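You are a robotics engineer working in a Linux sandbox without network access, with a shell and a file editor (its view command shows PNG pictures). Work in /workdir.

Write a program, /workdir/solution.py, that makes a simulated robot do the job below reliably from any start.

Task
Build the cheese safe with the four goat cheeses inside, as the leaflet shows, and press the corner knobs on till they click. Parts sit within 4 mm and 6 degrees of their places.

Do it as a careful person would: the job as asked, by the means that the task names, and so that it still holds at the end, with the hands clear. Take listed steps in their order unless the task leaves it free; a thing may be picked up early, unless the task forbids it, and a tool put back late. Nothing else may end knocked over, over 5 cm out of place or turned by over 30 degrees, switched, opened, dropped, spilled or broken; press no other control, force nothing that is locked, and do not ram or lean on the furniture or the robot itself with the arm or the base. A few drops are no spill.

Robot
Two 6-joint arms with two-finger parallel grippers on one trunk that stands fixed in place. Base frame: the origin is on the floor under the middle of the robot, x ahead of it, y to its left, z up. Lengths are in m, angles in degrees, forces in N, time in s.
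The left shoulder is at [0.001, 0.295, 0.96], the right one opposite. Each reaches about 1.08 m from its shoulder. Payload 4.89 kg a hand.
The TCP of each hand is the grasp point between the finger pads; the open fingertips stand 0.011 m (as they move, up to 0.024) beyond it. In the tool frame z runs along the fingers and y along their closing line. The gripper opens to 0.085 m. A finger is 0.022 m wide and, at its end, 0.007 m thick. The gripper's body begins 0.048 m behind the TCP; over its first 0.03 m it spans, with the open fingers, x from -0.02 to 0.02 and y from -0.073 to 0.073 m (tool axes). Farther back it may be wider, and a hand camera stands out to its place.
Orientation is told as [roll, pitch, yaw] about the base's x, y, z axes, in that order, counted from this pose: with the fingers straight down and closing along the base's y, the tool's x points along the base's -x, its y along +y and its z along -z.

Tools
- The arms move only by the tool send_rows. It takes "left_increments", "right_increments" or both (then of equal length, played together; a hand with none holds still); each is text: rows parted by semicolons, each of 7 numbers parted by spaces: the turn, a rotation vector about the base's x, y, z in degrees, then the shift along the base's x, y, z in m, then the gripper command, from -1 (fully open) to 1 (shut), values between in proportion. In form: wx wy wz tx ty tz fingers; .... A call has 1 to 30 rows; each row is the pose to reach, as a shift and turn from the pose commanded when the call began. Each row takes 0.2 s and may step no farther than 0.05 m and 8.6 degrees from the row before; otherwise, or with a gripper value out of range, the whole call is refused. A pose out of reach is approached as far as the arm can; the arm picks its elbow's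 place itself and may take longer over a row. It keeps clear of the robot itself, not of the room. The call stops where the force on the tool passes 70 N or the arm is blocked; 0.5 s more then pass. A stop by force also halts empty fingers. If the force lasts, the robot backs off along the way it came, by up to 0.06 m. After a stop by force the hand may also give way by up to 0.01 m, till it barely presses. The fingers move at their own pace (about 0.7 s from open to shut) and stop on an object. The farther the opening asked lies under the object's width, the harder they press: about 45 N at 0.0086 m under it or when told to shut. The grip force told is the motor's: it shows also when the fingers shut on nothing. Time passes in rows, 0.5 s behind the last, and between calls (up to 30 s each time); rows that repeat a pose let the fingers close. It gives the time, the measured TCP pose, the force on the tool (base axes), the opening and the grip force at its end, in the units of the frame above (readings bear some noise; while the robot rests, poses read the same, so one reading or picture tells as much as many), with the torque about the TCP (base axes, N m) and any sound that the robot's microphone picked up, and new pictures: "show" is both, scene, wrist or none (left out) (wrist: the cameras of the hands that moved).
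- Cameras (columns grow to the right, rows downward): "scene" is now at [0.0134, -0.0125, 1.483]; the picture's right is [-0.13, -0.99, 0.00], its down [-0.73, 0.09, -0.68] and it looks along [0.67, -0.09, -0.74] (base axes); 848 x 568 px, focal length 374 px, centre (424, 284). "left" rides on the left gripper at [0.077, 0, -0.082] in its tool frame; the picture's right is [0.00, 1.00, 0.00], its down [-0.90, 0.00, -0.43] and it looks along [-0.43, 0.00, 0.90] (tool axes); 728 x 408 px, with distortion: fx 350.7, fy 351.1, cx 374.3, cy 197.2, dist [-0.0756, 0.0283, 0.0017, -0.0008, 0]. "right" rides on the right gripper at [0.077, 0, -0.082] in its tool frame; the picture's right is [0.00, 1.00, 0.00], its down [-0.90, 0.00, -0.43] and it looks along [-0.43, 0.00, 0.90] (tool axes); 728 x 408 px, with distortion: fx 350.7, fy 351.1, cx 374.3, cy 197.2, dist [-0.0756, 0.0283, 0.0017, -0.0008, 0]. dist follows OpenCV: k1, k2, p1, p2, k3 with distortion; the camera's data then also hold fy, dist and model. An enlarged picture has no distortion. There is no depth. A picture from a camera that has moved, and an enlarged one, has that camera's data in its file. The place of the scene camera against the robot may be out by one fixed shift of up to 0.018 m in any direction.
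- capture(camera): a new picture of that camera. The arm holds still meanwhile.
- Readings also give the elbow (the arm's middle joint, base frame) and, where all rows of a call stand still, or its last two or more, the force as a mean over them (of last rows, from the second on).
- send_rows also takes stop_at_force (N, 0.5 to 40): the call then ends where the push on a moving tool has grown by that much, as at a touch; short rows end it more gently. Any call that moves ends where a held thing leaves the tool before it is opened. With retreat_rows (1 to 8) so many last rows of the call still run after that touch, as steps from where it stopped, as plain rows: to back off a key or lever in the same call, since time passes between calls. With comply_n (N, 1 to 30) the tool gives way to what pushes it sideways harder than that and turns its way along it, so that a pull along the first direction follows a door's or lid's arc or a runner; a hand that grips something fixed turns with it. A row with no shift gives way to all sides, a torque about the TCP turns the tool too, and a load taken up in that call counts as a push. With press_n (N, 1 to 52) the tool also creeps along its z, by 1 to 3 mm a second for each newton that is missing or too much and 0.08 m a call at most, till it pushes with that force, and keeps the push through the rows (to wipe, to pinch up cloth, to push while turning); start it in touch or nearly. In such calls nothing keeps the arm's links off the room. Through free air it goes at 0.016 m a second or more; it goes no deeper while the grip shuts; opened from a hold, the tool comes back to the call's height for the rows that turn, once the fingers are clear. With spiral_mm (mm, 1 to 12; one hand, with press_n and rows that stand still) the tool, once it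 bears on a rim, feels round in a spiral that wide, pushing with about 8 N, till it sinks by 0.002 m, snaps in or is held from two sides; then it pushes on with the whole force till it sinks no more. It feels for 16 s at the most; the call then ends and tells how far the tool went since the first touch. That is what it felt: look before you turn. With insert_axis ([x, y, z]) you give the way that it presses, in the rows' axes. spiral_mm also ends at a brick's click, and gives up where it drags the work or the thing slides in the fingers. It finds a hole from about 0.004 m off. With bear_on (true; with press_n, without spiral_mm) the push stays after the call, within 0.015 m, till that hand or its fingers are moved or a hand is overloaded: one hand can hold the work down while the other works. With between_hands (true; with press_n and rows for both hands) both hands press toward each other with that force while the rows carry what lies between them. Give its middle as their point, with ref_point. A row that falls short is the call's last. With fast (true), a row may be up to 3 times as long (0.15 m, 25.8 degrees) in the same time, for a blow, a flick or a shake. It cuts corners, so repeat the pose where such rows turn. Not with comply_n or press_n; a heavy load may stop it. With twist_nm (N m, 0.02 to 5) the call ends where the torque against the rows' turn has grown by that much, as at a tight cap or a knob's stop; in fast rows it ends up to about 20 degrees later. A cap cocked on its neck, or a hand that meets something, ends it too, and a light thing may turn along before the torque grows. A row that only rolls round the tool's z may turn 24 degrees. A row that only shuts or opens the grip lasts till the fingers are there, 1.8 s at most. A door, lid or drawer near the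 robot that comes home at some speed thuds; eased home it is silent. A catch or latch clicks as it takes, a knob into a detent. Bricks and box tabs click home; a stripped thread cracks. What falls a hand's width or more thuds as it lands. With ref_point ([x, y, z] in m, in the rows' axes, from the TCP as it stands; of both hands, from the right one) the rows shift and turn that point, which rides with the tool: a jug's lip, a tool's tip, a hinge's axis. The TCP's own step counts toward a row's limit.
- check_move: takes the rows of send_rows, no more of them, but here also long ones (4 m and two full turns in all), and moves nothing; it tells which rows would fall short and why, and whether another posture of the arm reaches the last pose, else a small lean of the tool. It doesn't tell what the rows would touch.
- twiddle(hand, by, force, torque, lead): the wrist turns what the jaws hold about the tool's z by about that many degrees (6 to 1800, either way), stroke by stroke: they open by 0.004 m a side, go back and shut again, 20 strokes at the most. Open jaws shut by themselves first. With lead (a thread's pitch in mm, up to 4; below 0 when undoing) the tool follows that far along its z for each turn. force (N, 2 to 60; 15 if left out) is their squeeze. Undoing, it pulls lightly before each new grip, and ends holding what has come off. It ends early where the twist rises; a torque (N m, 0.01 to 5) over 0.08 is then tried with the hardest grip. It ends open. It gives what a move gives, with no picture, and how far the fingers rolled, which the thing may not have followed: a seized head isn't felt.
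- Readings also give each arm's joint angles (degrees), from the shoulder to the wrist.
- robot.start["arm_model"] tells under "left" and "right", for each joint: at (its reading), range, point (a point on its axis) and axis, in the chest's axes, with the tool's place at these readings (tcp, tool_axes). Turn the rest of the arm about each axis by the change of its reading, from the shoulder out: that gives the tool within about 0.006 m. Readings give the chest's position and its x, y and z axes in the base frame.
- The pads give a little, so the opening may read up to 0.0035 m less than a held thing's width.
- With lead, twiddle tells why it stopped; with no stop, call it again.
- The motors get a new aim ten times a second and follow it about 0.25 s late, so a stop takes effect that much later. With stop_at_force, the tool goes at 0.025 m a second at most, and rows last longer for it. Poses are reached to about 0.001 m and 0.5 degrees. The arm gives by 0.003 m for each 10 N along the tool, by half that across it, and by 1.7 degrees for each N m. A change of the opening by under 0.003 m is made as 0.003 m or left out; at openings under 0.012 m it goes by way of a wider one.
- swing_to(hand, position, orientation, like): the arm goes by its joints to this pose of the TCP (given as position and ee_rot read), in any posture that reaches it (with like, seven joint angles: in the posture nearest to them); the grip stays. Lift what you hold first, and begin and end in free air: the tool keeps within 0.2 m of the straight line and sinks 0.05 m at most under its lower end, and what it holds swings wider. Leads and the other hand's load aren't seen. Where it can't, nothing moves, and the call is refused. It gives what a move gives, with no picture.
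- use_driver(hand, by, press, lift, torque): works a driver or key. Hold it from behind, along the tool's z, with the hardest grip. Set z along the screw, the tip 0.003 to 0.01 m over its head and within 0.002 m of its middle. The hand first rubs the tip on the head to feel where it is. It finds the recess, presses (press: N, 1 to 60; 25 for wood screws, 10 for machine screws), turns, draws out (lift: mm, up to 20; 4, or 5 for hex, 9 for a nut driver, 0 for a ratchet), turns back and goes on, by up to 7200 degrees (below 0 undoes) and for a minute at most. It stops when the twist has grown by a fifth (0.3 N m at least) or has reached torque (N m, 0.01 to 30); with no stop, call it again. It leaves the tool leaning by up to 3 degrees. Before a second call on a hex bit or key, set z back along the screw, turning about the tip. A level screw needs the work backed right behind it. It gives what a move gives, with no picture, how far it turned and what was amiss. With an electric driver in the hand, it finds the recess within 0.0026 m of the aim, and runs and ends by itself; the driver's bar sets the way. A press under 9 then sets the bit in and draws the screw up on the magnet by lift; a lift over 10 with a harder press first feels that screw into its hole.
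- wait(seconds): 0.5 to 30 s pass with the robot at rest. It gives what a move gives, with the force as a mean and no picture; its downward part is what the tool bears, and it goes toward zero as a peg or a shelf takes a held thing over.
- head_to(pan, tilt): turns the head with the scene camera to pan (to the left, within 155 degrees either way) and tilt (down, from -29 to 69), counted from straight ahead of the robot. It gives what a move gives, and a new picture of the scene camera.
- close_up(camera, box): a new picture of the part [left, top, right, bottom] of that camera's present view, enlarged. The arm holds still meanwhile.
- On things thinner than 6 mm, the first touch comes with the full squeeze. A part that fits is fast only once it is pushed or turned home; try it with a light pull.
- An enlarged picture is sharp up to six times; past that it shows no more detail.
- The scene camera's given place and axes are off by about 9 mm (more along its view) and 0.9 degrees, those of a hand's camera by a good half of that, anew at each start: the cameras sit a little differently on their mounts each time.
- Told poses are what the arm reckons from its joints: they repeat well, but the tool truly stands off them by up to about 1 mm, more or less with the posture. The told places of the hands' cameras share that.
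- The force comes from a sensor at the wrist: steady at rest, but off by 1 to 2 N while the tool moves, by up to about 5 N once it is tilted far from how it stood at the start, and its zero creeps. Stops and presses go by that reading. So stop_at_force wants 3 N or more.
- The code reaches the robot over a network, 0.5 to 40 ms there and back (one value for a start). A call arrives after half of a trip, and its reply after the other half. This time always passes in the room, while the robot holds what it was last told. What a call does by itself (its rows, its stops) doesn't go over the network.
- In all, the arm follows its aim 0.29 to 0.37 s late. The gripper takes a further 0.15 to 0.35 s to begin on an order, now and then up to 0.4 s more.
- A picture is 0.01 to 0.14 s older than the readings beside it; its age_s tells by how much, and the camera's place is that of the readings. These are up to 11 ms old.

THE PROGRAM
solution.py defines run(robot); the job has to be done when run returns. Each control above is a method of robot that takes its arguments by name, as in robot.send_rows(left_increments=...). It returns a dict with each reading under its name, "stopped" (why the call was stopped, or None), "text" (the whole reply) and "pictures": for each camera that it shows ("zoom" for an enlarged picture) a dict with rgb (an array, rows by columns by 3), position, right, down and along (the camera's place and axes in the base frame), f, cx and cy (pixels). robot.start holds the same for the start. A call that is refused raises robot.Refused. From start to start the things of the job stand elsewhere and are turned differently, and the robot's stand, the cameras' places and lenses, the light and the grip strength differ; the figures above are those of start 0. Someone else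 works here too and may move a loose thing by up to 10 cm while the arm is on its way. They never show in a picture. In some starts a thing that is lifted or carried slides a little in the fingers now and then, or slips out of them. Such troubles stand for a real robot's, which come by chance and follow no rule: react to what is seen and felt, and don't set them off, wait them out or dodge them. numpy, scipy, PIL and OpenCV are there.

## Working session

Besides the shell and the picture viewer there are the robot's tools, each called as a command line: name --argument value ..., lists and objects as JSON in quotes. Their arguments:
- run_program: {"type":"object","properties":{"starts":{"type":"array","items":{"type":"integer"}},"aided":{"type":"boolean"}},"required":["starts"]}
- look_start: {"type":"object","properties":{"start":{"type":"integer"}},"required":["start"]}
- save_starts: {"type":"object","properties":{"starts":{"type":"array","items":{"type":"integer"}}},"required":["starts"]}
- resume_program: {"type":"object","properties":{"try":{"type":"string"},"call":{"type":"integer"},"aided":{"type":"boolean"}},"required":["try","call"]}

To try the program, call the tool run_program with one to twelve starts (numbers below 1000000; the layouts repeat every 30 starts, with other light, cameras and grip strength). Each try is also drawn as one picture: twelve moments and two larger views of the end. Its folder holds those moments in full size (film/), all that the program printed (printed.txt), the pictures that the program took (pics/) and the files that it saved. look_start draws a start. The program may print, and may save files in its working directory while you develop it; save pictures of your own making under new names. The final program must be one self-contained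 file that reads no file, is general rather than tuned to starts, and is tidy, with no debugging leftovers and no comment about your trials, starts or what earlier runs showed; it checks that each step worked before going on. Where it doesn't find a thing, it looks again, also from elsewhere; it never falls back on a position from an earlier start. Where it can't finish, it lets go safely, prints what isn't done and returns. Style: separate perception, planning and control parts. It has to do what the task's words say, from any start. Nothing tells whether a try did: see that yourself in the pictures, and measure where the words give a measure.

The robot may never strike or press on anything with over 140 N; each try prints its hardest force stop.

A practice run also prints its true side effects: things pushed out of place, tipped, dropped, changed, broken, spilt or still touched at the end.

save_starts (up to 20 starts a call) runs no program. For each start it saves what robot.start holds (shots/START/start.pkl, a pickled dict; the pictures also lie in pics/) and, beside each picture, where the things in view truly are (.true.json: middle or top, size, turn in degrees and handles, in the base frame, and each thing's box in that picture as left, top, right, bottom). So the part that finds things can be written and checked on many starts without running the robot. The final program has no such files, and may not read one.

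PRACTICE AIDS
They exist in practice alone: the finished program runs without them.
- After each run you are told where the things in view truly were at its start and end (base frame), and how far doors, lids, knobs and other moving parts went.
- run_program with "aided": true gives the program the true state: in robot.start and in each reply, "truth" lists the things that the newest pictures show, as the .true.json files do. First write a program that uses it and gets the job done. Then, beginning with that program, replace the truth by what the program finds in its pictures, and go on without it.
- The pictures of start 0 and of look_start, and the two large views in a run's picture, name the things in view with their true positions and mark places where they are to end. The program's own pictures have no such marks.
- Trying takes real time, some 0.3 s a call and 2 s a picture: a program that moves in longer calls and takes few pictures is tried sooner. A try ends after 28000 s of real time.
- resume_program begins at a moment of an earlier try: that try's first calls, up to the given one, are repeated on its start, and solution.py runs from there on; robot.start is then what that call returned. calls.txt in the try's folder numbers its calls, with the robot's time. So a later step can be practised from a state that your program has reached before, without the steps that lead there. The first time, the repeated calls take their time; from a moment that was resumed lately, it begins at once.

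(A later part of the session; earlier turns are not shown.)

```bash
cd /workdir; wc -l src/*.py dev/*.py; cat src/00_head.py src/10_geom.py src/20_kit.py
```

```text
    22 src/00_head.py
   218 src/10_geom.py
   238 src/20_kit.py
   351 src/30_view.py
   177 src/35_find.py
   128 src/36_stray.py
   254 src/38_world.py
   395 src/40_plan.py
   211 src/42_rescue.py
   120 src/50_arm.py
   330 src/60_build.py
    17 dev/a1.py
     8 dev/a2.py
    23 dev/a3.py
    11 dev/a4.py
    11 dev/a5.py
     4 dev/a6.py
     4 dev/a7.py
     6 dev/b1.py
    20 dev/b2.py
     5 dev/b3.py
     9 dev/b4.py
    23 dev/b5.py
    11 dev/b6.py
    51 dev/base.py
    18 dev/build.py
    12 dev/c1.py
    17 dev/c10.py
    14 dev/c11.py
    14 dev/c12.py
     8 dev/c13.py
     4 dev/c2.py
     5 dev/c3.py
     8 dev/c4.py
    24 dev/c5.py
     5 dev/c6.py
    11 dev/c7.py
     7 dev/c8.py
    24 dev/c9.py
    41 dev/data.py
    24 dev/e1.py
    30 dev/e2.py
    27 dev/e3.py
    29 dev/e4.py
    37 dev/e5.py
     7 dev/ed.py
    30 dev/events.py
    17 dev/f1.py
     9 dev/f2.py
    16 dev/f3.py
    79 dev/harness.py
    23 dev/kin.py
    13 dev/lib.py
    74 dev/lib0.py
   129 dev/mock.py
    11 dev/mont.py
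    24 dev/p1.py
    42 dev/p2.py
    30 dev/patch_survey.py
    49 dev/rig.py
    31 dev/s1.py
    14 dev/summ.py
    15 dev/t1.py
    13 dev/t10.py
    22 dev/t11.py
     7 dev/t12.py
    29 dev/t13.py
    19 dev/t14.py
    13 dev/t15.py
    17 dev/t2.py
    18 dev/t3.py
    31 dev/t4.py
    24 dev/t5.py
    16 dev/t6.py
    17 dev/t7.py
    16 dev/t8.py
    32 dev/t9.py
    70 dev/tools.py
    60 dev/x_hand.py
    25 dev/x_pinch.py
    37 dev/x_scoop.py
  4085 total
"""Builds the cheese safe of the leaflet with the right arm.

The program has four parts: geometry (the shapes of the kit and of the hand), perception (finding
and measuring things in pictures), planning (grasps and collision-free paths) and control (moving
the arm and carrying out the leaflet's steps). Lengths are in metres, angles in degrees, forces in
newtons; a pose is a 4 x 4 matrix in the base frame unless its name says otherwise.
"""

import collections
import copy
import functools
import itertools
import re
from dataclasses import dataclass, replace

import cv2
import numpy as np
from scipy import ndimage
from scipy.optimize import linear_sum_assignment
from scipy.spatial import ConvexHull
from scipy.spatial.transform import Rotation

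# ======================================================================================
# Geometry
# ======================================================================================

X, Y, Z = np.eye(3)


def unit(vector):
    return vector / np.maximum(np.linalg.norm(vector, axis=-1, keepdims=True), 1e-12)


def frame(rotation, position):
    result = np.eye(4)
    result[:3, :3] = rotation
    result[:3, 3] = position
    return result


def shift(vector):
    return frame(np.eye(3), vector)


def turn(rotation_vector):
    return frame(Rotation.from_rotvec(rotation_vector, degrees=True).as_matrix(), (0, 0, 0))


def inverse(pose):
    return frame(pose[:3, :3].T, -pose[:3, :3].T @ pose[:3, 3])


def apply(pose, points):
    return np.asarray(points) @ pose[:3, :3].T + pose[:3, 3]


def apply_each(poses, points):
    return points @ poses[..., :3, :3].swapaxes(-1, -2) + poses[..., None, :3, 3]


def difference(start, end):
    """The turn and the shift, both about the base's axes, that lead from one pose to another."""
    rotation = Rotation.from_matrix(end[:3, :3] @ start[:3, :3].T)
    return rotation.as_rotvec(degrees=True), end[:3, 3] - start[:3, 3]


def displaced(pose, rotation_vector, vector):
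    return frame(turn(rotation_vector)[:3, :3] @ pose[:3, :3], pose[:3, 3] + vector)


def yaw_of(pose):
    return np.degrees(np.arctan2(pose[1, 0], pose[0, 0]))


def levelled(pose):
    return shift(pose[:3, 3]) @ turn(yaw_of(pose) * Z)


def distance(first, second):
    return np.linalg.norm(first[:3, 3] - second[:3, 3])


def angle_between(first, second):
    return np.degrees(np.arccos(np.clip(unit(first) @ unit(second), -1, 1)))


def turn_between(first, second):
    return np.linalg.norm(difference(first, second)[0])


def tilt_of(pose):
    return np.degrees(np.arccos(pose[..., 2, 2].clip(-1, 1)))


def about(point, rotation_vector):
    return shift(point) @ turn(rotation_vector) @ shift(-np.asarray(point))


class Solid:
    """The convex hull of some points."""

    def __init__(self, points):
        hull = ConvexHull(points)
        self.corners = hull.points[hull.vertices]
        self.triangles = hull.points[hull.simplices]
        self.planes = np.unique(hull.equations.round(7), axis=0)
        self.centre = self.corners.mean(axis=0)
        self.radius = np.linalg.norm(self.corners - self.centre, axis=1).max()
        normals = hull.equations[:, :3]
        self.edges = np.array([
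            [*hull.points[np.delete(hull.simplices[face], corner)], normals[face], normals[other]]
            for face in range(len(normals)) for corner, other in enumerate(hull.neighbors[face])
            if other > face and normals[face] @ normals[other] < 0.9999])

    def gap(self, points):
        """How far points lie outside (a lower bound; negative inside)."""
        return (points @ self.planes[:, :3].T + self.planes[:, 3]).max(axis=-1)

    def hides(self, points, eye, inset):
        """Whether the solid, shrunk by inset, stands between each point and the eye."""
        height = points @ self.planes[:, :3].T + self.planes[:, 3] + inset
        rate = (eye - points) @ self.planes[:, :3].T
        crossing = -height / np.where(np.abs(rate) < 1e-12, 1e-12, rate)
        enter = np.where(rate < 0, crossing, 0).max(axis=1).clip(0)
        return enter < np.where(rate >= 0, crossing, 1).min(axis=1).clip(max=1)


def box(xs, ys, zs):
    return Solid(list(itertools.product(xs, ys, zs)))


def block(half_x, half_y, bottom, top):
    return box((-half_x, half_x), (-half_y, half_y), (bottom, top))


def circle(radius, height, centre=(0, 0), sides=32):
    angles = np.arange(sides) * 2 * np.pi / sides
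    return np.c_[centre[0] + radius * np.cos(angles), centre[1] + radius * np.sin(angles),
                 np.full(sides, height)]


def square(half, height, centre=(0, 0)):
    return np.array([[centre[0] + a * half, centre[1] + b * half, height]
                     for a, b in ((1, 1), (-1, 1), (-1, -1), (1, -1))])


def turned_solid(*profile, sides=32):
    """A convex solid of revolution from (radius, height) pairs."""
    return Solid(np.vstack([circle(radius, height, sides=sides) for radius, height in profile]))


def peg(radius, bottom, top):
    return turned_solid((radius, bottom), (radius, top), sides=16)


class Shape:
    """A union of solids, with marks (closed lines) on faces that look up."""

    PIECE = 0.002

    def __init__(self, solids, marks=()):
        self.solids = solids
        self.marks = marks
        self.corners = np.vstack([solid.corners for solid in solids])
        self.centre = (self.corners.min(axis=0) + self.corners.max(axis=0)) / 2
        self.radius = np.linalg.norm(self.corners - self.centre, axis=1).max()

    def gap(self, points):
        return np.min([solid.gap(points) for solid in self.solids], axis=0)

    def middle(self, pose):
        return apply(pose, self.centre)

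    def moved(self, pose):
        return Shape([Solid(apply(pose, solid.corners)) for solid in self.solids],
                     [apply(pose, mark) for mark in self.marks])

    def __add__(self, other):
        return Shape([*self.solids, *other.solids], [*self.marks, *other.marks])

    def skin(self):
        """Points all over the surface, corners first; the larger a solid, the wider apart."""
        points = []
        for solid in self.solids:
            pitch = np.clip(solid.radius / 3, 0.006, 0.014)
            shares = np.linspace(0, 1, int(4 * solid.radius / pitch) + 2)
            weights = np.array([[a, b, 1 - a - b] for a in shares for b in shares if a + b < 1.0001])
            cloud = np.vstack([solid.corners, (weights @ solid.triangles).reshape(-1, 3)])
            first = np.unique(np.round(cloud / pitch), axis=0, return_index=True)[1]
            points.append(cloud[np.union1d(first, np.arange(len(solid.corners)))])
        return np.vstack(points)

    def core(self):
        """Some points that lie evenly spread in the shape."""
        points = np.random.default_rng(0).uniform(self.corners.min(axis=0), self.corners.max(axis=0), (4000, 3))
        return points[self.gap(points) < -0.001][:80]

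    def _cut(self, edges):
        pieces = []
        for start, end, first, second in edges:
            count = int(np.ceil(np.linalg.norm(end - start) / self.PIECE))
            knots = np.linspace(start, end, count + 1)
            pieces += [[a, b, first, second] for a, b in zip(knots, knots[1:])]
        return np.array(pieces).reshape(-1, 4, 3)

    def pieces(self):
        """Short pieces of the union's edges and marks: two ends and two face normals each."""
        pieces = self._cut(np.vstack([solid.edges for solid in self.solids]))
        middle, first, second = pieces[:, :2].mean(axis=1), pieces[:, 2], pieces[:, 3]
        beside = [self.gap(middle + 1e-4 * unit(way)) < 0
                  for way in (first - 0.5 * second, second - 0.5 * first, first + second)]
        real = (beside[0] == beside[1]) & ~beside[2]
        lines = [[a, b, Z, Z] for mark in self.marks for a, b in zip(mark, np.roll(mark, 1, axis=0))]
        return np.vstack([pieces[real], self._cut(lines)])

    def sharp(self):
        cosine = np.einsum("ij,ij->i", self.pieces[:, 2], self.pieces[:, 3])
        return (cosine < 0.8) | (cosine > 0.99999)

    def outline(self, eye):
        """The ends of the pieces that show as lines from the eye, given in the shape's frame."""
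        facing = np.einsum("ij,ikj->ik", eye - self.pieces[:, 0], self.pieces[:, 2:]) > 0
        shown = (facing[:, 0] != facing[:, 1]) | (facing[:, 0] & self.sharp)
        return self.pieces[shown, 0], self.pieces[shown, 1]

    def hides(self, points, eye, inset):
        hidden = np.zeros(len(points), bool)
        sight = unit(points - eye)
        for solid in self.solids:
            toward = solid.centre - eye
            near = (toward @ toward - (sight @ toward) ** 2 < (solid.radius - inset) ** 2) & ~hidden
            if near.any():
                hidden[near] = solid.hides(points[near], eye, inset)
        return hidden


@dataclass(frozen=True)
class Hold:
    """How the fingers take a part. Heights count from the part's underside."""

    height: float   # middle of the stretch that the pads close on
    depth: float    # how far the fingertips reach past that
    lowest: float   # no fingertip goes lower
    width: float    # the part's width between the pads
    opening: float  # the opening to come and go with
    step: float     # degrees between the directions in which the fingers may close
    leans: tuple    # how far the fingers may lean about that line, toward the camera's side and from it
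    squeeze: float = None  # the grip force for a soft part; others get the full grip


@dataclass(frozen=True)
class Catch:
    """How the fingers can take a part that has fallen."""

    opening: float       # the opening to come with
    places: tuple        # poses on the part; the fingers come down their z and close along their y
    leans: tuple         # how far the fingers may lean about that y
    depths: tuple        # how far the fingertips may reach past a place, the best first
    skews: tuple = (0,)  # how far the pads may slant to the faces until the part is lifted


@dataclass(frozen=True, eq=False)
class Kind:
    """A sort of part. Its frame lies in the middle of its underside, with z up."""

    name: str
    shape: Shape         # as the cameras see it
    body: Shape          # a simpler form, to keep clear of
    contrasts: tuple     # (upright solid, height, tone): how a section stands out from around it
    symmetry: float      # it is the same after this turn; 0 if it is round
    slots: tuple = ()    # its places in the safe, in the floor's frame
    hold: Hold = None
    catch: Catch = None
    lookalike: float = 0  # it looks much the same after this turn
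    echoes: tuple = ()   # and after these shifts
    flips: tuple = ()    # and from afar, once it has fallen, after these turns about its middle
    clear: float = 0.65  # with less of its outline on edges than this, it may have fallen over
    gauze: Shape = None
    stand: Shape = None  # what props it up on the board
    travel: float = 0    # the way from where it can first touch the safe to its place
    force: float = 4     # the push with which it is put in
    press: float = 18    # the push that takes it home where it sticks
    aside: float = 0     # how far off its place it is held for the camera to see past it

    @property
    def half_width(self):
        return np.abs(self.body.corners[:, :2]).max()

    @property
    def height(self):
        return self.body.corners[:, 2].max()


LIGHTER, BROWNER = (0.12, 0, 0), (-0.3, 0.25, -0.25)
YELLOWER, GREYER = (0, 0.1, 0), (0, -0.1, 0)
GREENER, REDDER = (0, 0, 0.15), (0, 0, -0.5)

CORNERS = ((-1, -1), (1, -1), (1, 1), (-1, 1))
POST_PITCH = 0.075
FLOOR_TOP, SLATE_TOP, RACK_TOP, WALL_TOP, ROOF_TOP, PIN_TOP = 0.03, 0.0305, 0.0415, 0.147, 0.157, 0.168


def on_each_side(offset):
    """A place at the front of the safe, and the same at its right, back and left."""
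    return tuple(turn(angle * Z) @ shift(offset) for angle in (0, 90, 180, 270))


def in_each_corner(pitch, height):
    return tuple(shift((a * pitch, b * pitch, height)) for a, b in CORNERS)


def spun(heights, step):
    return tuple(shift(height * Z) @ turn(spin * Z) for height in heights for spin in range(0, 360, step))


def either_way(least, most):
    return tuple(lean for lean in range(-most, most + 1, 15) if abs(lean) >= least)


def describe_floor():
    plate, slate = block(0.095, 0.095, 0, FLOOR_TOP), block(0.063, 0.063, FLOOR_TOP, SLATE_TOP)
    holes = [square(0.0061, FLOOR_TOP, (a * POST_PITCH, b * POST_PITCH)) for a, b in CORNERS]
    return Kind("floor", Shape([plate], [square(0.063, SLATE_TOP), *holes]), Shape([plate]),
                ((plate, FLOOR_TOP, YELLOWER), (slate, SLATE_TOP, GREYER)), symmetry=90)


def describe_rack():
    slats = [box((-0.062, 0.062), (y - 0.0055, y + 0.0055), (0.007, 0.011))
             for y in np.linspace(-0.0565, 0.0565, 8)]
    handle = [turned_solid((0.006, 0.011), (0.006, 0.05)),
              turned_solid((0.006, 0.05), (0.008, 0.057), (0.008, 0.0666), (0.004, 0.069))]
    grate = block(0.062, 0.062, 0, 0.011)
    return Kind("rack", Shape(slats + handle), Shape([grate, peg(0.008, 0.011, 0.069)]),
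                ((grate, 0.011, YELLOWER),), symmetry=180, lookalike=90, slots=(shift(SLATE_TOP * Z),),
                echoes=(0.016 * Y, -0.016 * Y), flips=(90 * Z,),
                hold=Hold(0.062, 0.012, 0.02, 0.016, 0.04, 15, (-30, 30)),
                catch=Catch(0.03, spun((0.061,), 15), either_way(0, 90), (0.01,)))


def describe_cheese():
    wheel = turned_solid((0.0232, 0), (0.025, 0.005), (0.025, 0.017), (0.0235, 0.0213), (0.0231, 0.0218),
                         (0.0225, 0.022))
    return Kind("cheese", Shape([wheel]), Shape([peg(0.025, 0, 0.022)]), ((wheel, 0.018, LIGHTER),),
                symmetry=0, slots=in_each_corner(0.033, RACK_TOP), force=3, clear=0.75, flips=(180 * X,),
                hold=Hold(0.012, 0.008, 0.004, 0.0496, 0.062, 15, (-45, 45), squeeze=6),
                catch=Catch(0.06, spun((0.011,), 15), either_way(0, 90), (0.008, 0.003)))


def describe_post():
    """The grooves face +x and +y."""
    span = (0.019, 0.136)
    column = [box((-0.01, 0.005), (-0.01, 0.005), span), box((0.005, 0.01), (-0.01, -0.004), span),
              box((-0.01, -0.004), (0.005, 0.01), span), box((0.004, 0.01), (0.004, 0.01), span)]
    tenon = Solid(np.vstack([square(0.0045, 0), square(0.006, 0.003), square(0.006, 0.019)]))
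    pin = turned_solid((0.004, 0.136), (0.004, 0.154), (0.00225, 0.157))
    shaft, socket = block(0.01, 0.01, *span), block(0.015, 0.015, 0, 0.016)
    return Kind("post", Shape([*column, tenon, pin]), Shape([shaft, tenon, peg(0.004, 0.136, 0.157)]),
                ((socket, 0.004, BROWNER), (socket, 0.014, BROWNER),
                 (shaft, 0.03, LIGHTER), (shaft, 0.08, YELLOWER), (shaft, 0.134, LIGHTER)),
                symmetry=360, lookalike=90, slots=on_each_side((-POST_PITCH, -POST_PITCH, 0.011)),
                hold=Hold(0.122, 0.013, 0.03, 0.02, 0.036, 90, (-30, 30)), flips=(180 * X, 90 * Z, 180 * Z, 270 * Z),
                catch=Catch(0.032, spun(np.linspace(0.034, 0.122, 5), 90), either_way(30, 150), (0.008, 0.005, 0.002),
                            (0, 15, -15)),
                stand=Shape([socket]), travel=0.019, force=8)


def describe_panel(name, tone, slots, symmetry, trim=()):
    """The panel runs along x, and -y is its outer side."""
    rails = [block(0.056, 0.0035, 0, 0.012), block(0.056, 0.0035, 0.105, 0.117)]
    stiles = [Solid([[side * x, face * (0.0035 - bevel), z] for face in (-1, 1)
                     for z, bevel in ((0, 0.0015), (0.003, 0), (0.114, 0), (0.117, 0.0015))
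                     for x in (0.056, 0.0693 - bevel)]) for side in (-1, 1)]
    clips = [box((x - 0.01, x + 0.01), (-0.01, 0.01), (0, 0.013)) for x in (-0.05, 0.05)]
    joints = [np.array([(x, -0.003, 0.117), (x, 0.003, 0.117)]) for x in (-0.056, 0.056)]
    sheet = block(0.0693, 0.0035, 0, 0.117)
    edges = tuple(shift(0.0585 * Z) @ turn(side * Y) @ shift((along, 0, out - 0.006)) @ turn(spin * Z)
                  for side, out in ((0, 0.0585), (90, 0.0693), (180, 0.0585), (270, 0.0693))
                  for along in (-0.04, -0.02, 0, 0.02, 0.04) for spin in (0, 180))
    return Kind(name, Shape([*rails, *stiles, *trim], joints), Shape([sheet, *trim]),
                ((sheet, 0.007, tone), (sheet, 0.112, tone), *((stile, 0.06, tone) for stile in stiles)),
                symmetry, slots, lookalike=180,
                echoes=tuple(step * 0.0045 * X for step in (-3, -2, -1, 1, 2, 3)),
                flips=(180 * X, 180 * Y, 180 * Z, 90 * Y), gauze=Shape([block(0.056, 0.0005, 0.012, 0.105)]),
                hold=Hold(0.111, 0.012, 0.03, 0.007, 0.026, 180, (-25, 25)), stand=Shape(clips),
                catch=Catch(0.022, edges, either_way(0, 45), (0.012, 0.007, 0.003), (0, 18, -18, 35, -35)),
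                travel=WALL_TOP - FLOOR_TOP, force=8)


def describe_roof():
    plate = block(0.095, 0.095, 0, 0.01)
    handle = [turned_solid((0.009, 0.01), (0.009, 0.02)),
              turned_solid((0.009, 0.02), (0.014, 0.024), (0.014, 0.036), (0.009, 0.04))]
    holes = [circle(0.0046, 0.01, (a * POST_PITCH, b * POST_PITCH), 16) for a, b in CORNERS]
    return Kind("roof", Shape([plate, *handle], [circle(0.015, 0.01), *holes]),
                Shape([plate, peg(0.014, 0.01, 0.04)]),
                ((plate, 0.01, YELLOWER), (handle[1], 0.032, BROWNER)), symmetry=90,
                slots=(shift(WALL_TOP * Z),), hold=Hold(0.03, 0.01, 0.014, 0.028, 0.05, 5, (-60, -30)),
                catch=Catch(0.042, spun((0.03,), 15), either_way(0, 75), (0.01, 0.005)),
                travel=PIN_TOP - WALL_TOP, force=12, aside=0.1)


def describe_knob():
    dome = [(0.00985 * np.cos(angle), 0.012 + 0.011 * np.sin(angle))
            for angle in np.radians((0, 18, 36, 54, 72, 85))]
    cap = turned_solid((0.00985, 0), *dome)
    return Kind("knob", Shape([cap]), Shape([peg(0.01, 0, 0.023)]), ((cap, 0.011, BROWNER),),
                symmetry=0, slots=in_each_corner(POST_PITCH, ROOF_TOP),
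                hold=Hold(0.008, 0.005, 0.003, 0.0197, 0.038, 15, (-25, 25)), clear=0.85,
                catch=Catch(0.032, spun((0.007,), 15), either_way(0, 120), (0.007, 0.0035)),
                flips=(180 * X, *(angle * axis for angle in (45, 90, 135) for axis in circle(1, 0, sides=8))),
                travel=PIN_TOP - ROOF_TOP, force=12, press=38)


LABEL = box((-0.031, 0.031), (-0.0038, -0.003), (0.106, 0.116))
CATCH = box((-0.004, 0.004), (-0.0135, -0.003), (0.002, 0.01))
WALLS = on_each_side((0, -POST_PITCH, FLOOR_TOP))

FLOOR = describe_floor()
RACK = describe_rack()
CHEESE = describe_cheese()
POST = describe_post()
PANEL = describe_panel("gauze panel", GREENER, WALLS[1:], 180)
FRONT = describe_panel("front panel", REDDER, WALLS[:1], 360, (LABEL, CATCH))
ROOF = describe_roof()
KNOB = describe_knob()
LEAFLET_STEPS = (RACK, CHEESE, POST, PANEL, FRONT, ROOF, KNOB)

DOWN = turn(180 * Y)
CAMERA_PLACE = np.array([0.077, 0, -0.082])
FULL_OPENING = 0.085
FINGER_HALF_WIDTH = 0.011


def fingertip(opening):
    """How far the fingertips stand beyond the tool's centre; they move on an arc."""
    return np.sqrt(0.0575 ** 2 - (opening / 2 - 0.0055) ** 2) - 0.033


def open_pads():
    """The pads of the open fingers as the hand's camera sees them: rubber and backing, with round ends."""
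    tip, radius = 0.0103, 0.005
    side = [(FINGER_HALF_WIDTH, tip - 0.0375),
            *((FINGER_HALF_WIDTH - radius * (1 - np.cos(angle)), tip - radius * (1 - np.sin(angle)))
              for angle in np.radians((0, 30, 60, 90)))]
    return Shape([Solid([(a * x, b * (FULL_OPENING / 2 + y), z) for a in (-1, 1) for x, z in side for y in layer])
                  for b in (-1, 1) for layer in ((0, 0.0012), (0.0014, 0.0064))])


@functools.lru_cache(maxsize=None)
def fingers(opening):
    """The two fingers in the tool's frame: pad, finger, inner and outer link of each."""
    tip, inner, spread = fingertip(opening), opening / 2, opening / FULL_OPENING
    knuckle_y, knuckle_z = 0.064 + 0.009 * np.sqrt(spread), -0.064 - 0.024 * spread
    pad = [(FINGER_HALF_WIDTH, inner + y, tip + z) for y in (0, 0.007) for z in (0, -0.0375)]
    finger = [(x, inner + y, tip + z) for x, y, z in (
        (0.008, 0.007, -0.008), (0.008, 0.013, -0.016), (0.0135, 0.001, -0.039), (0.0135, 0.013, -0.039),
        (0.0135, 0.031, -0.047), (0.0135, 0.031, -0.058), (0.0135, 0.001, -0.058))]
    inner_link = [(0.02, y, z) for y, z in (
        (inner + 0.003, tip - 0.04), (inner + 0.013, tip - 0.042), (inner + 0.013, tip - 0.05),
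        (0.021, -0.08), (0.006, -0.08), (0.006, -0.072))]
    outer_link = [(0.022, y, z) for y, z in (
        (inner + 0.031, tip - 0.047), (knuckle_y, knuckle_z + 0.004), (knuckle_y, knuckle_z - 0.006),
        (0.03, -0.092), (0.02, -0.06))]
    return Shape([Solid([(a * x, side * y, z) for a in (-1, 1) for x, y, z in piece])
                  for side in (-1, 1) for piece in (pad, finger, inner_link, outer_link)])


@functools.lru_cache(maxsize=None)
def hand(opening):
    """The whole hand in the tool's frame: fingers, palm, body and camera."""
    camera = apply(shift(CAMERA_PLACE) @ turn(-25.4 * Y), block(0.022, 0.026, -0.032, 0.004).corners)
    return fingers(opening) + Shape([block(0.022, 0.04, -0.08, -0.048), peg(0.04, -0.15, -0.075), Solid(camera)])
```

```bash
cd /workdir; cat src/38_world.py src/36_stray.py
```

```text
@dataclass(eq=False)
class Part:
    kind: Kind
    pose: np.ndarray
    views: tuple = ()  # once it has fallen: the views that show how it lies

    @property
    def middle(self):
        return self.kind.shape.middle(self.pose)


@functools.lru_cache(maxsize=None)
def skeleton(posts, roofed):
    """The floor with the posts in the given slots, and perhaps the roof: what the safe is measured by."""
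    pieces = [POST.shape.moved(POST.slots[slot]) for slot in posts]
    return sum(pieces + [ROOF.shape.moved(ROOF.slots[0])] * roofed, FLOOR.shape)


class World:
    """What is known of the table: the board, the safe so far, and the parts that are still loose."""

    BOARD_THICKNESS = 0.012
    STRAY = 0.12  # how far around its last place a thing is looked for

    def __init__(self, board):
        self.set_board(board)
        self.built = []     # (kind, slot) of each part in the safe
        self.proud = set()  # the slots whose knobs may not be pressed home
        self.loose = []
        self.stands = []    # a Part for each stand, of the kind that it is for
        self.helper = []    # the bodies of the other arm while it holds a part
        self.palette = None
        self.last_seen = board.pose  # the pose of the part that was lost last

    def set_board(self, board):
        """Takes the table as endless, and all behind the board as the leaflet's."""
        back = board.ys[1]
        table = block(1.5, 1.5, -0.1, -self.BOARD_THICKNESS)
        slab = box(board.xs, board.ys, (-0.1, 0))
        leaflet = Solid([(x, back + y, z) for x in (-0.6, 0.6)
                         for y, z in ((0, 0), (0.05, 0.28), (0.3, 0.28), (0.3, 0))])
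        self.board, self.floor = board, board.pose.copy()
        self.ground, self.leaflet = (Shape([table, slab]), board.pose), (Shape([leaflet]), board.pose)

    def free_slots(self, kind):
        return [slot for slot in range(len(kind.slots)) if (kind, slot) not in self.built]

    def loose_parts(self, kind):
        return [part for part in self.loose if part.kind is kind]

    def missing(self, kind):
        return len(self.free_slots(kind)) - len(self.loose_parts(kind))

    def lose(self, part):
        self.loose = [other for other in self.loose if other is not part]
        self.last_seen = part.pose

    def unknown(self):
        """The room over the board in which a missing part may stand, as a list of bodies."""
        heights = [kind.height for kind in LEAFLET_STEPS if self.missing(kind)]
        room = self.board.widened(0.1, 0)
        return [(Shape([box(room.xs, room.ys, (0, max(heights)))]), room.pose)] if heights else []

    def skeleton(self):
        return skeleton(tuple(sorted(slot for kind, slot in self.built if kind is POST)), (ROOF, 0) in self.built)

    def contents(self):
        """The bodies in the safe that don't belong to its skeleton."""
        return [(kind.body, self.floor @ kind.slots[slot]) for kind, slot in self.built
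                if kind not in (POST, ROOF)]

    def around(self, without=None):
        """The bodies around the safe, save for one part and the stand that it is in."""
        stands = [stand for stand in self.stands if without is None or not self.stands_in(without, stand)]
        return ([(part.kind.body, part.pose) for part in self.loose if part is not without]
                + [(stand.kind.stand, stand.pose) for stand in stands])

    @staticmethod
    def stands_in(part, stand):
        return part.kind is stand.kind and distance(part.pose, stand.pose) < 0.02 and tilt_of(part.pose) < 10

    def bodies(self, without=None):
        """All bodies on the board, save for a loose part or a (kind, slot) in the safe."""
        built = [(kind.body, self.floor @ kind.slots[slot]) for kind, slot in self.built if (kind, slot) != without]
        return [(FLOOR.body, self.floor), *built, *self.around(without if isinstance(without, Part) else None)]

    def scenery(self):
        """All that the cameras are known to show, as (sort, shape, pose)."""
        board, table = self.board, self.board.widened(0.13, 0.012)
        parts = [Part(FLOOR, self.floor), *self.loose,
                 *(Part(kind, self.floor @ kind.slots[slot]) for kind, slot in self.built)]
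        return [("board", Shape([box(board.xs, board.ys, (-self.BOARD_THICKNESS, 0))]), board.pose),
                ("table", Shape([box(table.xs, table.ys, (-0.03, -self.BOARD_THICKNESS))]), board.pose),
                *(("stand", stand.kind.stand, stand.pose) for stand in self.stands),
                *(("gauze", part.kind.gauze, part.pose) for part in parts if part.kind.gauze),
                *((part.kind, part.kind.shape, part.pose) for part in parts)]

    def align(self, views):
        sights = [(self.skeleton(), self.floor, [*self.contents(), *self.around()]),
                  *((part.kind.shape, part.pose, self.bodies(part)) for part in self.loose)]
        for view in views:
            align(view, sights)

    def find(self, kind, count, views, area, witnesses, without=None):
        others = [(shape, pose) for shape, pose in self.bodies(without) if shape is not kind.stand]
        return find(kind, count, views, area, others, witnesses)

    def search(self, kind, views):
        """Adds the parts of a kind that are still missing and stand on the board."""
        for fit in self.find(kind, self.missing(kind), views, self.board.widened(0.1, 0.05), 2):
            self.loose.append(Part(kind, fit.pose))
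            if kind.stand:
                self.stands.append(Part(kind, fit.pose))

    def suspects(self, kind, views):
        """Where a missing part may lie by these views, the likeliest first."""
        area = self.board.widened(0.16, 0.07, pitch=0.004)
        if kind not in self.palette.chances:
            return [Part(kind, fit.pose) for fit in self.find(kind, 1, views, area, 1)]
        volume = Volume(kind, views, self.scenery(), self.palette, area, (-0.014, 0.22))
        fits = [measure_stray(kind, guess, views[-6:], self.bodies(), self.last_seen) for guess in volume.guesses(3)]
        note("suspects", fits, kind, self)
        return [Part(kind, fit.pose) for fit in fits if fit.quality > 0.45 and self.has_room(kind, fit.pose)]

    def has_room(self, kind, pose, without=None):
        return not overlaps(kind, pose, [self.ground, *self.bodies(without)], 0.006)

    def measure_fallen(self, part, views, origin):
        """Fits a fallen part in these views and its earlier ones, and tells whether these bear it out."""
        kind, others = part.kind, [*self.bodies(part), *self.helper]
        part.views = (*part.views, *views)[-4:]
        rough = measure_stray(kind, part.pose, part.views, others, origin)
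        fit = measure_freely(kind, rough.pose, views, others, 0.001)
        note("fallen", part, rough, fit, self)
        part.pose = settled(kind, fit.pose)
        return fit.convincing and fit.witnesses(40) == len(views) and self.has_room(kind, part.pose, part)

    def find_near(self, part, views):
        area = Area(part.pose, (-self.STRAY, self.STRAY), (-self.STRAY, self.STRAY))
        return self.find(part.kind, 1, views, area, 1, part)

    def measure_loose(self, part, view):
        """Fits a loose part anew, also round about in case it was moved. If it is gone, it counts as missing."""
        if part.views:
            return self.measure_fallen(part, [view], part.pose) or self.lose(part)
        fit = measure_surely(part.kind, part.pose, [view], self.bodies(part))
        if fit.quality < max(0.8, part.kind.clear):
            fit = max([fit, *self.find_near(part, [view])], key=lambda fit: fit.quality)
        note("loose", part.kind.name, fit, part.pose)
        turned_round = part.kind is FRONT and turn_between(part.pose, fit.pose) > 60
        if not fit.convincing or fit.quality < part.kind.clear or turned_round:
            return self.lose(part)
        part.pose = fit.pose
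        return True

    def notice_moves(self, views, without):
        """Follows those other loose parts that the views show elsewhere now; tells whether there were any."""
        moved = False
        for part in self.loose:
            if part is without or part.kind.stand or part.views:
                continue
            fit = measure(part.kind, part.pose, views, self.bodies(part), 0.002)
            if fit.length > 4000 * part.kind.shape.radius and fit.quality < 0.45:
                found = self.find_near(part, views)
                note("gone", part.kind.name, fit.quality, fit.length, [fit.quality for fit in found])
                if found and found[0].quality > 0.75:
                    part.pose, moved = found[0].pose, True
        return moved

    def read_label(self, views):
        """Turns the loose front panel the way that its label shows; tells whether the views show that."""
        for part in self.loose_parts(FRONT):
            poses = part.pose, part.pose @ turn(180 * Z)
            evidence = [label_evidence(pose, views, self.bodies(part)) for pose in poses]
            note("label", evidence)
            part.pose = poses[np.argmax(evidence)]
            return max(evidence) > 0.05
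        return False

    def take_stock(self, kind, floor, views):
        """Checks the slots of a kind against the views. A part that is off its place counts as loose."""
        spread = (0.003, 0.003, 0.0015, 0.5, 0.5, 2 * bool(kind.symmetry))
        for slot, seat in enumerate(kind.slots):
            filled = (kind, slot) in self.built
            if not filled and not self.missing(kind):
                continue
            fit = fit_shape(kind.shape, floor @ seat, views, spread, self.bodies((kind, slot)),
                            reaches=(0.006, 0.003, 0.0015, 0.001))
            note("placed", kind.name, fit, floor @ seat, slot)
            if fit.length < 3000 * kind.shape.radius or 0.4 < fit.quality < 0.7:
                continue
            rotation, vector = difference(floor @ seat, fit.pose)
            if kind is KNOB and (vector[2] > 0.002 or not filled) and fit.convincing:
                self.proud.add(slot)
                vector[2] = 0
            self.built = [entry for entry in self.built if entry != (kind, slot)]
            if fit.convincing and np.linalg.norm(vector) < 0.003 and np.linalg.norm(rotation) < 4:
                self.built.append((kind, slot))
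            elif fit.convincing:
                self.loose.append(Part(kind, levelled(fit.pose)))
            elif filled:
                self.last_seen = floor @ seat

    def measure_safe(self, views, taken_up=None, held=()):
        """Fits the safe, also round about in case it was moved.

        The pose's slight tilt is the wrist's, and holds for these views alone.
        """

        def fitted(guess, doubt, reaches):
            moved = guess @ inverse(self.floor)
            others = [*((shape, moved @ pose) for shape, pose in self.contents()),
                      *self.around(taken_up), *held]
            return fit_shape(self.skeleton(), guess, views, (doubt, doubt, 0.0007, 0.25, 0.25, 250 * doubt), others,
                             reaches=reaches)

        fit = fitted(self.floor, 0.002, (0.004, 0.002, 0.001))
        if fit.quality < 0.7:
            kind, level = (FLOOR, 0) if self.free_slots(ROOF) else (ROOF, WALL_TOP)
            area = Area(self.floor @ shift(level * Z), (-self.STRAY, self.STRAY), (-self.STRAY, self.STRAY))
            for _, pose in spot(kind, views, area, 5):
                quarter = 90 * (yaw_of(inverse(self.floor) @ pose) > 45)
                found = fitted(pose @ shift(-level * Z) @ turn(-quarter * Z), 0.006, (0.012, 0.006, 0.003, 0.001))
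                if found.length > 300 and found.quality > max(fit.quality + 0.1, 0.7):
                    fit = found
        if fit.convincing:
            self.floor = levelled(fit.pose)
            self.floor[2, 3] = self.board.pose[2, 3]
        return fit


def measure_held(kind, grip, tool, views, others):
    """Fits the part in the hand, which may have slid along the pads or turned between them."""
    guess = tool @ inverse(grip)
    upward = guess[:3, 2]
    closing = unit(np.cross(upward, np.cross(tool[:3, 1], upward)))
    pads = frame(np.column_stack([np.cross(closing, upward), closing, upward]),
                 apply(tool, (fingertip(kind.hold.width) - kind.hold.depth) * Z))
    twist = 0.5 if kind.symmetry else 0

    def fitted(along, down, swing):
        slid = pads @ shift((along, 0, -down)) @ turn(swing * Y) @ inverse(pads)
        return fit_shape(kind.shape, slid @ guess, views, (0.0012, 0.0005, 0.0008, 0.25, 0.6, twist), others,
                         axes=slid @ pads, reaches=(0.003, 0.0015, 0.001, 0.0006))

    firm = fitted(0, 0, 0)
    if firm.quality > 0.87:
        return firm
    starts = [*itertools.product((0,), (0, 0.004, 0.008, 0.012), (-6, -3, 0, 3, 6)),
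              *itertools.product((-0.013, -0.008, -0.004, 0.004, 0.008, 0.013), (0, 0.005), (0,))]
    slipped = max((fitted(*start) for start in starts), key=lambda fit: fit.quality)
    return slipped if slipped.quality > firm.quality + 0.06 else firm



class Palette:
    """The tones in which each sort of thing shows, learnt from views of known scenery.

    Scenery is a list of (sort, shape, pose); what lies outside it is of the sort None.
    """

    LOW, PITCH, BINS = (2.4, -0.7, -1.3), (0.1, 0.04, 0.04), (34, 55, 50)

    def __init__(self, views, scenery):
        counts = collections.defaultdict(lambda: np.zeros(self.BINS, np.float32))
        for view in views:
            cells = self.cells(view)
            for sort, mask in self.masks(view, scenery)[0].items():
                inside = cv2.erode(mask, np.ones((3, 3))) * view.uncovered > 0
                np.add.at(counts[sort].reshape(-1), cells[inside], 1)
        self.chances = {sort: ndimage.gaussian_filter(count, (2, 1, 1)).ravel() / max(count.sum(), 1)
                        for sort, count in counts.items()}

    def cells(self, view):
        indices = np.moveaxis((view.tones - self.LOW) / self.PITCH, -1, 0).astype(int)
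        return np.ravel_multi_index(indices, self.BINS, mode="clip")

    @staticmethod
    def masks(view, scenery):
        """Where the view shows each sort of thing, and how far ahead."""
        things, depths = view.render([body for _, *body in scenery])
        sorts = [sort for sort, *_ in scenery] + [None]
        return {sort: np.array([other == sort for other in sorts], np.uint8)[things] for sort in set(sorts)}, depths

    def evidence(self, kind, view, scenery):
        """For each pixel, from -1 to 1, how much better a part of this kind explains it than the scenery does."""
        cells, (masks, depths) = self.cells(view), self.masks(view, scenery)
        expected = np.max([self.chances[sort][cells] * cv2.dilate(mask, np.ones((5, 5)))
                           for sort, mask in masks.items() if sort in self.chances], axis=0)
        odds = (self.chances[kind][cells] + 1e-5) / (expected + 1e-5)
        return np.tanh(np.log(odds) / 2) * view.uncovered, depths * view.uncovered.clip(1e-6)


class Volume:
    """For each cell of the room over an area, how much the views speak for a stray part of a kind there."""

    def __init__(self, kind, views, scenery, palette, area, heights):
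        self.kind, self.pitch = kind, area.pitch
        self.origin = area.pose @ shift((area.xs[0], area.ys[0], heights[0]))
        layers = np.arange(*heights, area.pitch)
        total = np.zeros((len(layers), *area.grid().shape[:2]), np.float32)
        count = np.ones_like(total)
        for view in views:
            maps = np.float32(np.dstack(palette.evidence(kind, view, scenery)).clip(max=9))
            for index, height in enumerate(layers):
                grid = area.grid(height)
                evidence, depth = np.moveaxis(view.sample(maps, grid), -1, 0)
                shown = (grid - view.pose[:3, 3]) @ view.pose[:3, 2] < depth * (depth > 0.01)
                total[index] += shown * np.where(evidence < 0, 1.5 * evidence, evidence)
                count[index] += shown
        self.cells = (total / count).T

    def scores(self, cells, rotations, middles):
        """The mean of the cells that the part fills in each pose, given in the volume's own frame."""
        points = rotations.as_matrix() @ (self.kind.shape.core - self.kind.shape.centre).T + middles[..., None]
        indices = np.moveaxis(points / self.pitch + 0.5, 1, 0).astype(int)
        inside = ((indices >= 0) & (indices < np.reshape(cells.shape, (3, 1, 1)))).all(axis=0)
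        return np.where(inside, cells.ravel()[np.ravel_multi_index(indices, cells.shape, mode="clip")], -1).mean(axis=1)

    def guesses(self, count):
        """Up to count rough poses in which the part fills the best cells, each at another place, the best first."""
        shape, generator = self.kind.shape, np.random.default_rng(0)
        sharp = ndimage.gaussian_filter(self.cells, 0.6)
        blurred = ndimage.gaussian_filter(ndimage.maximum_filter(sharp, 3), 1)
        seeds = np.argwhere(sharp > max(0.12, 0.4 * sharp.max())) * self.pitch
        if not len(seeds):
            return []
        rotations = Rotation.random(60000, generator)
        middles = (generator.choice(seeds, len(rotations))
                   - rotations.apply(generator.choice(shape.core, len(rotations)) - shape.centre))
        best = np.argsort(-self.scores(blurred, rotations, middles))[:400]
        rotations, middles = rotations[best], middles[best]
        for cells, stride in ((blurred, 0.008), (blurred, 0.004), (sharp, 0.003), (sharp, 0.0015)):
            scores = self.scores(cells, rotations, middles)
            for _ in range(50):
                nudges = generator.normal(0, stride, (2, *middles.shape)) * (generator.random((2, *middles.shape)) < 0.5)
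                turned, moved = rotations * Rotation.from_rotvec(nudges[0] / shape.radius), middles + nudges[1]
                new = self.scores(cells, turned, moved)
                better = new > scores
                rotations[better], middles[better], scores[better] = turned[better], moved[better], new[better]
        chosen = []
        for index in np.argsort(-scores):
            if scores[index] > 0.08 and all(np.linalg.norm(middles[index] - middles[other]) > 0.02 for other in chosen):
                chosen.append(index)
        note("guesses", self.kind.name, scores[chosen[:count]])
        return [self.origin @ frame(rotations[index].as_matrix(), middles[index]) @ shift(-shape.centre)
                for index in chosen[:count]]


def settled(kind, pose):
    """A round part's pose with its y level, and quite upright if it is nearly so."""
    if kind.symmetry:
        return pose
    tilt = tilt_of(pose) * (tilt_of(pose) * kind.shape.radius > 0.17)
    heading = np.degrees(np.arctan2(pose[1, 2], pose[0, 2])) * (tilt > 0)
    return shift(kind.shape.middle(pose)) @ turn(heading * Z) @ turn(tilt * Y) @ shift(-kind.shape.centre)


def measure_freely(kind, guess, views, others, doubt):
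    """The fit of a part that may lie any way up, about that far from the guess."""
    swing = np.degrees(doubt / kind.shape.radius)
    reaches = [reach for reach in (0.008, 0.005, 0.003, 0.0015, 0.001) if reach <= 2 * doubt]
    return fit_shape(kind.shape, guess, views, (doubt, doubt, doubt, swing, swing, swing if kind.symmetry else 0),
                     others, axes=guess @ shift(kind.shape.centre), reaches=reaches)


def measure_stray(kind, guess, views, others, origin):
    """Fits a fallen part in each way that it may be turned.

    Of equal fits, that wins which is more upright, or has its foot nearer the origin that it fell from.
    """

    def merit(fit):
        habit = -0.2 * distance(fit.pose, origin) if kind.stand else 0.03 * fit.pose[2, 2]
        return fit.quality + habit + 0.1 * (kind is FRONT and label_evidence(fit.pose, views, others))

    best = measure_freely(kind, guess, views, others, 0.004)
    for _ in range(2):
        starts = [*(about(kind.shape.centre, flip) for flip in kind.flips), *map(shift, kind.echoes)]
        best = max([best, *(measure_freely(kind, best.pose @ start, views, others, 0.003) for start in starts)],
                   key=merit)
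    return best
```

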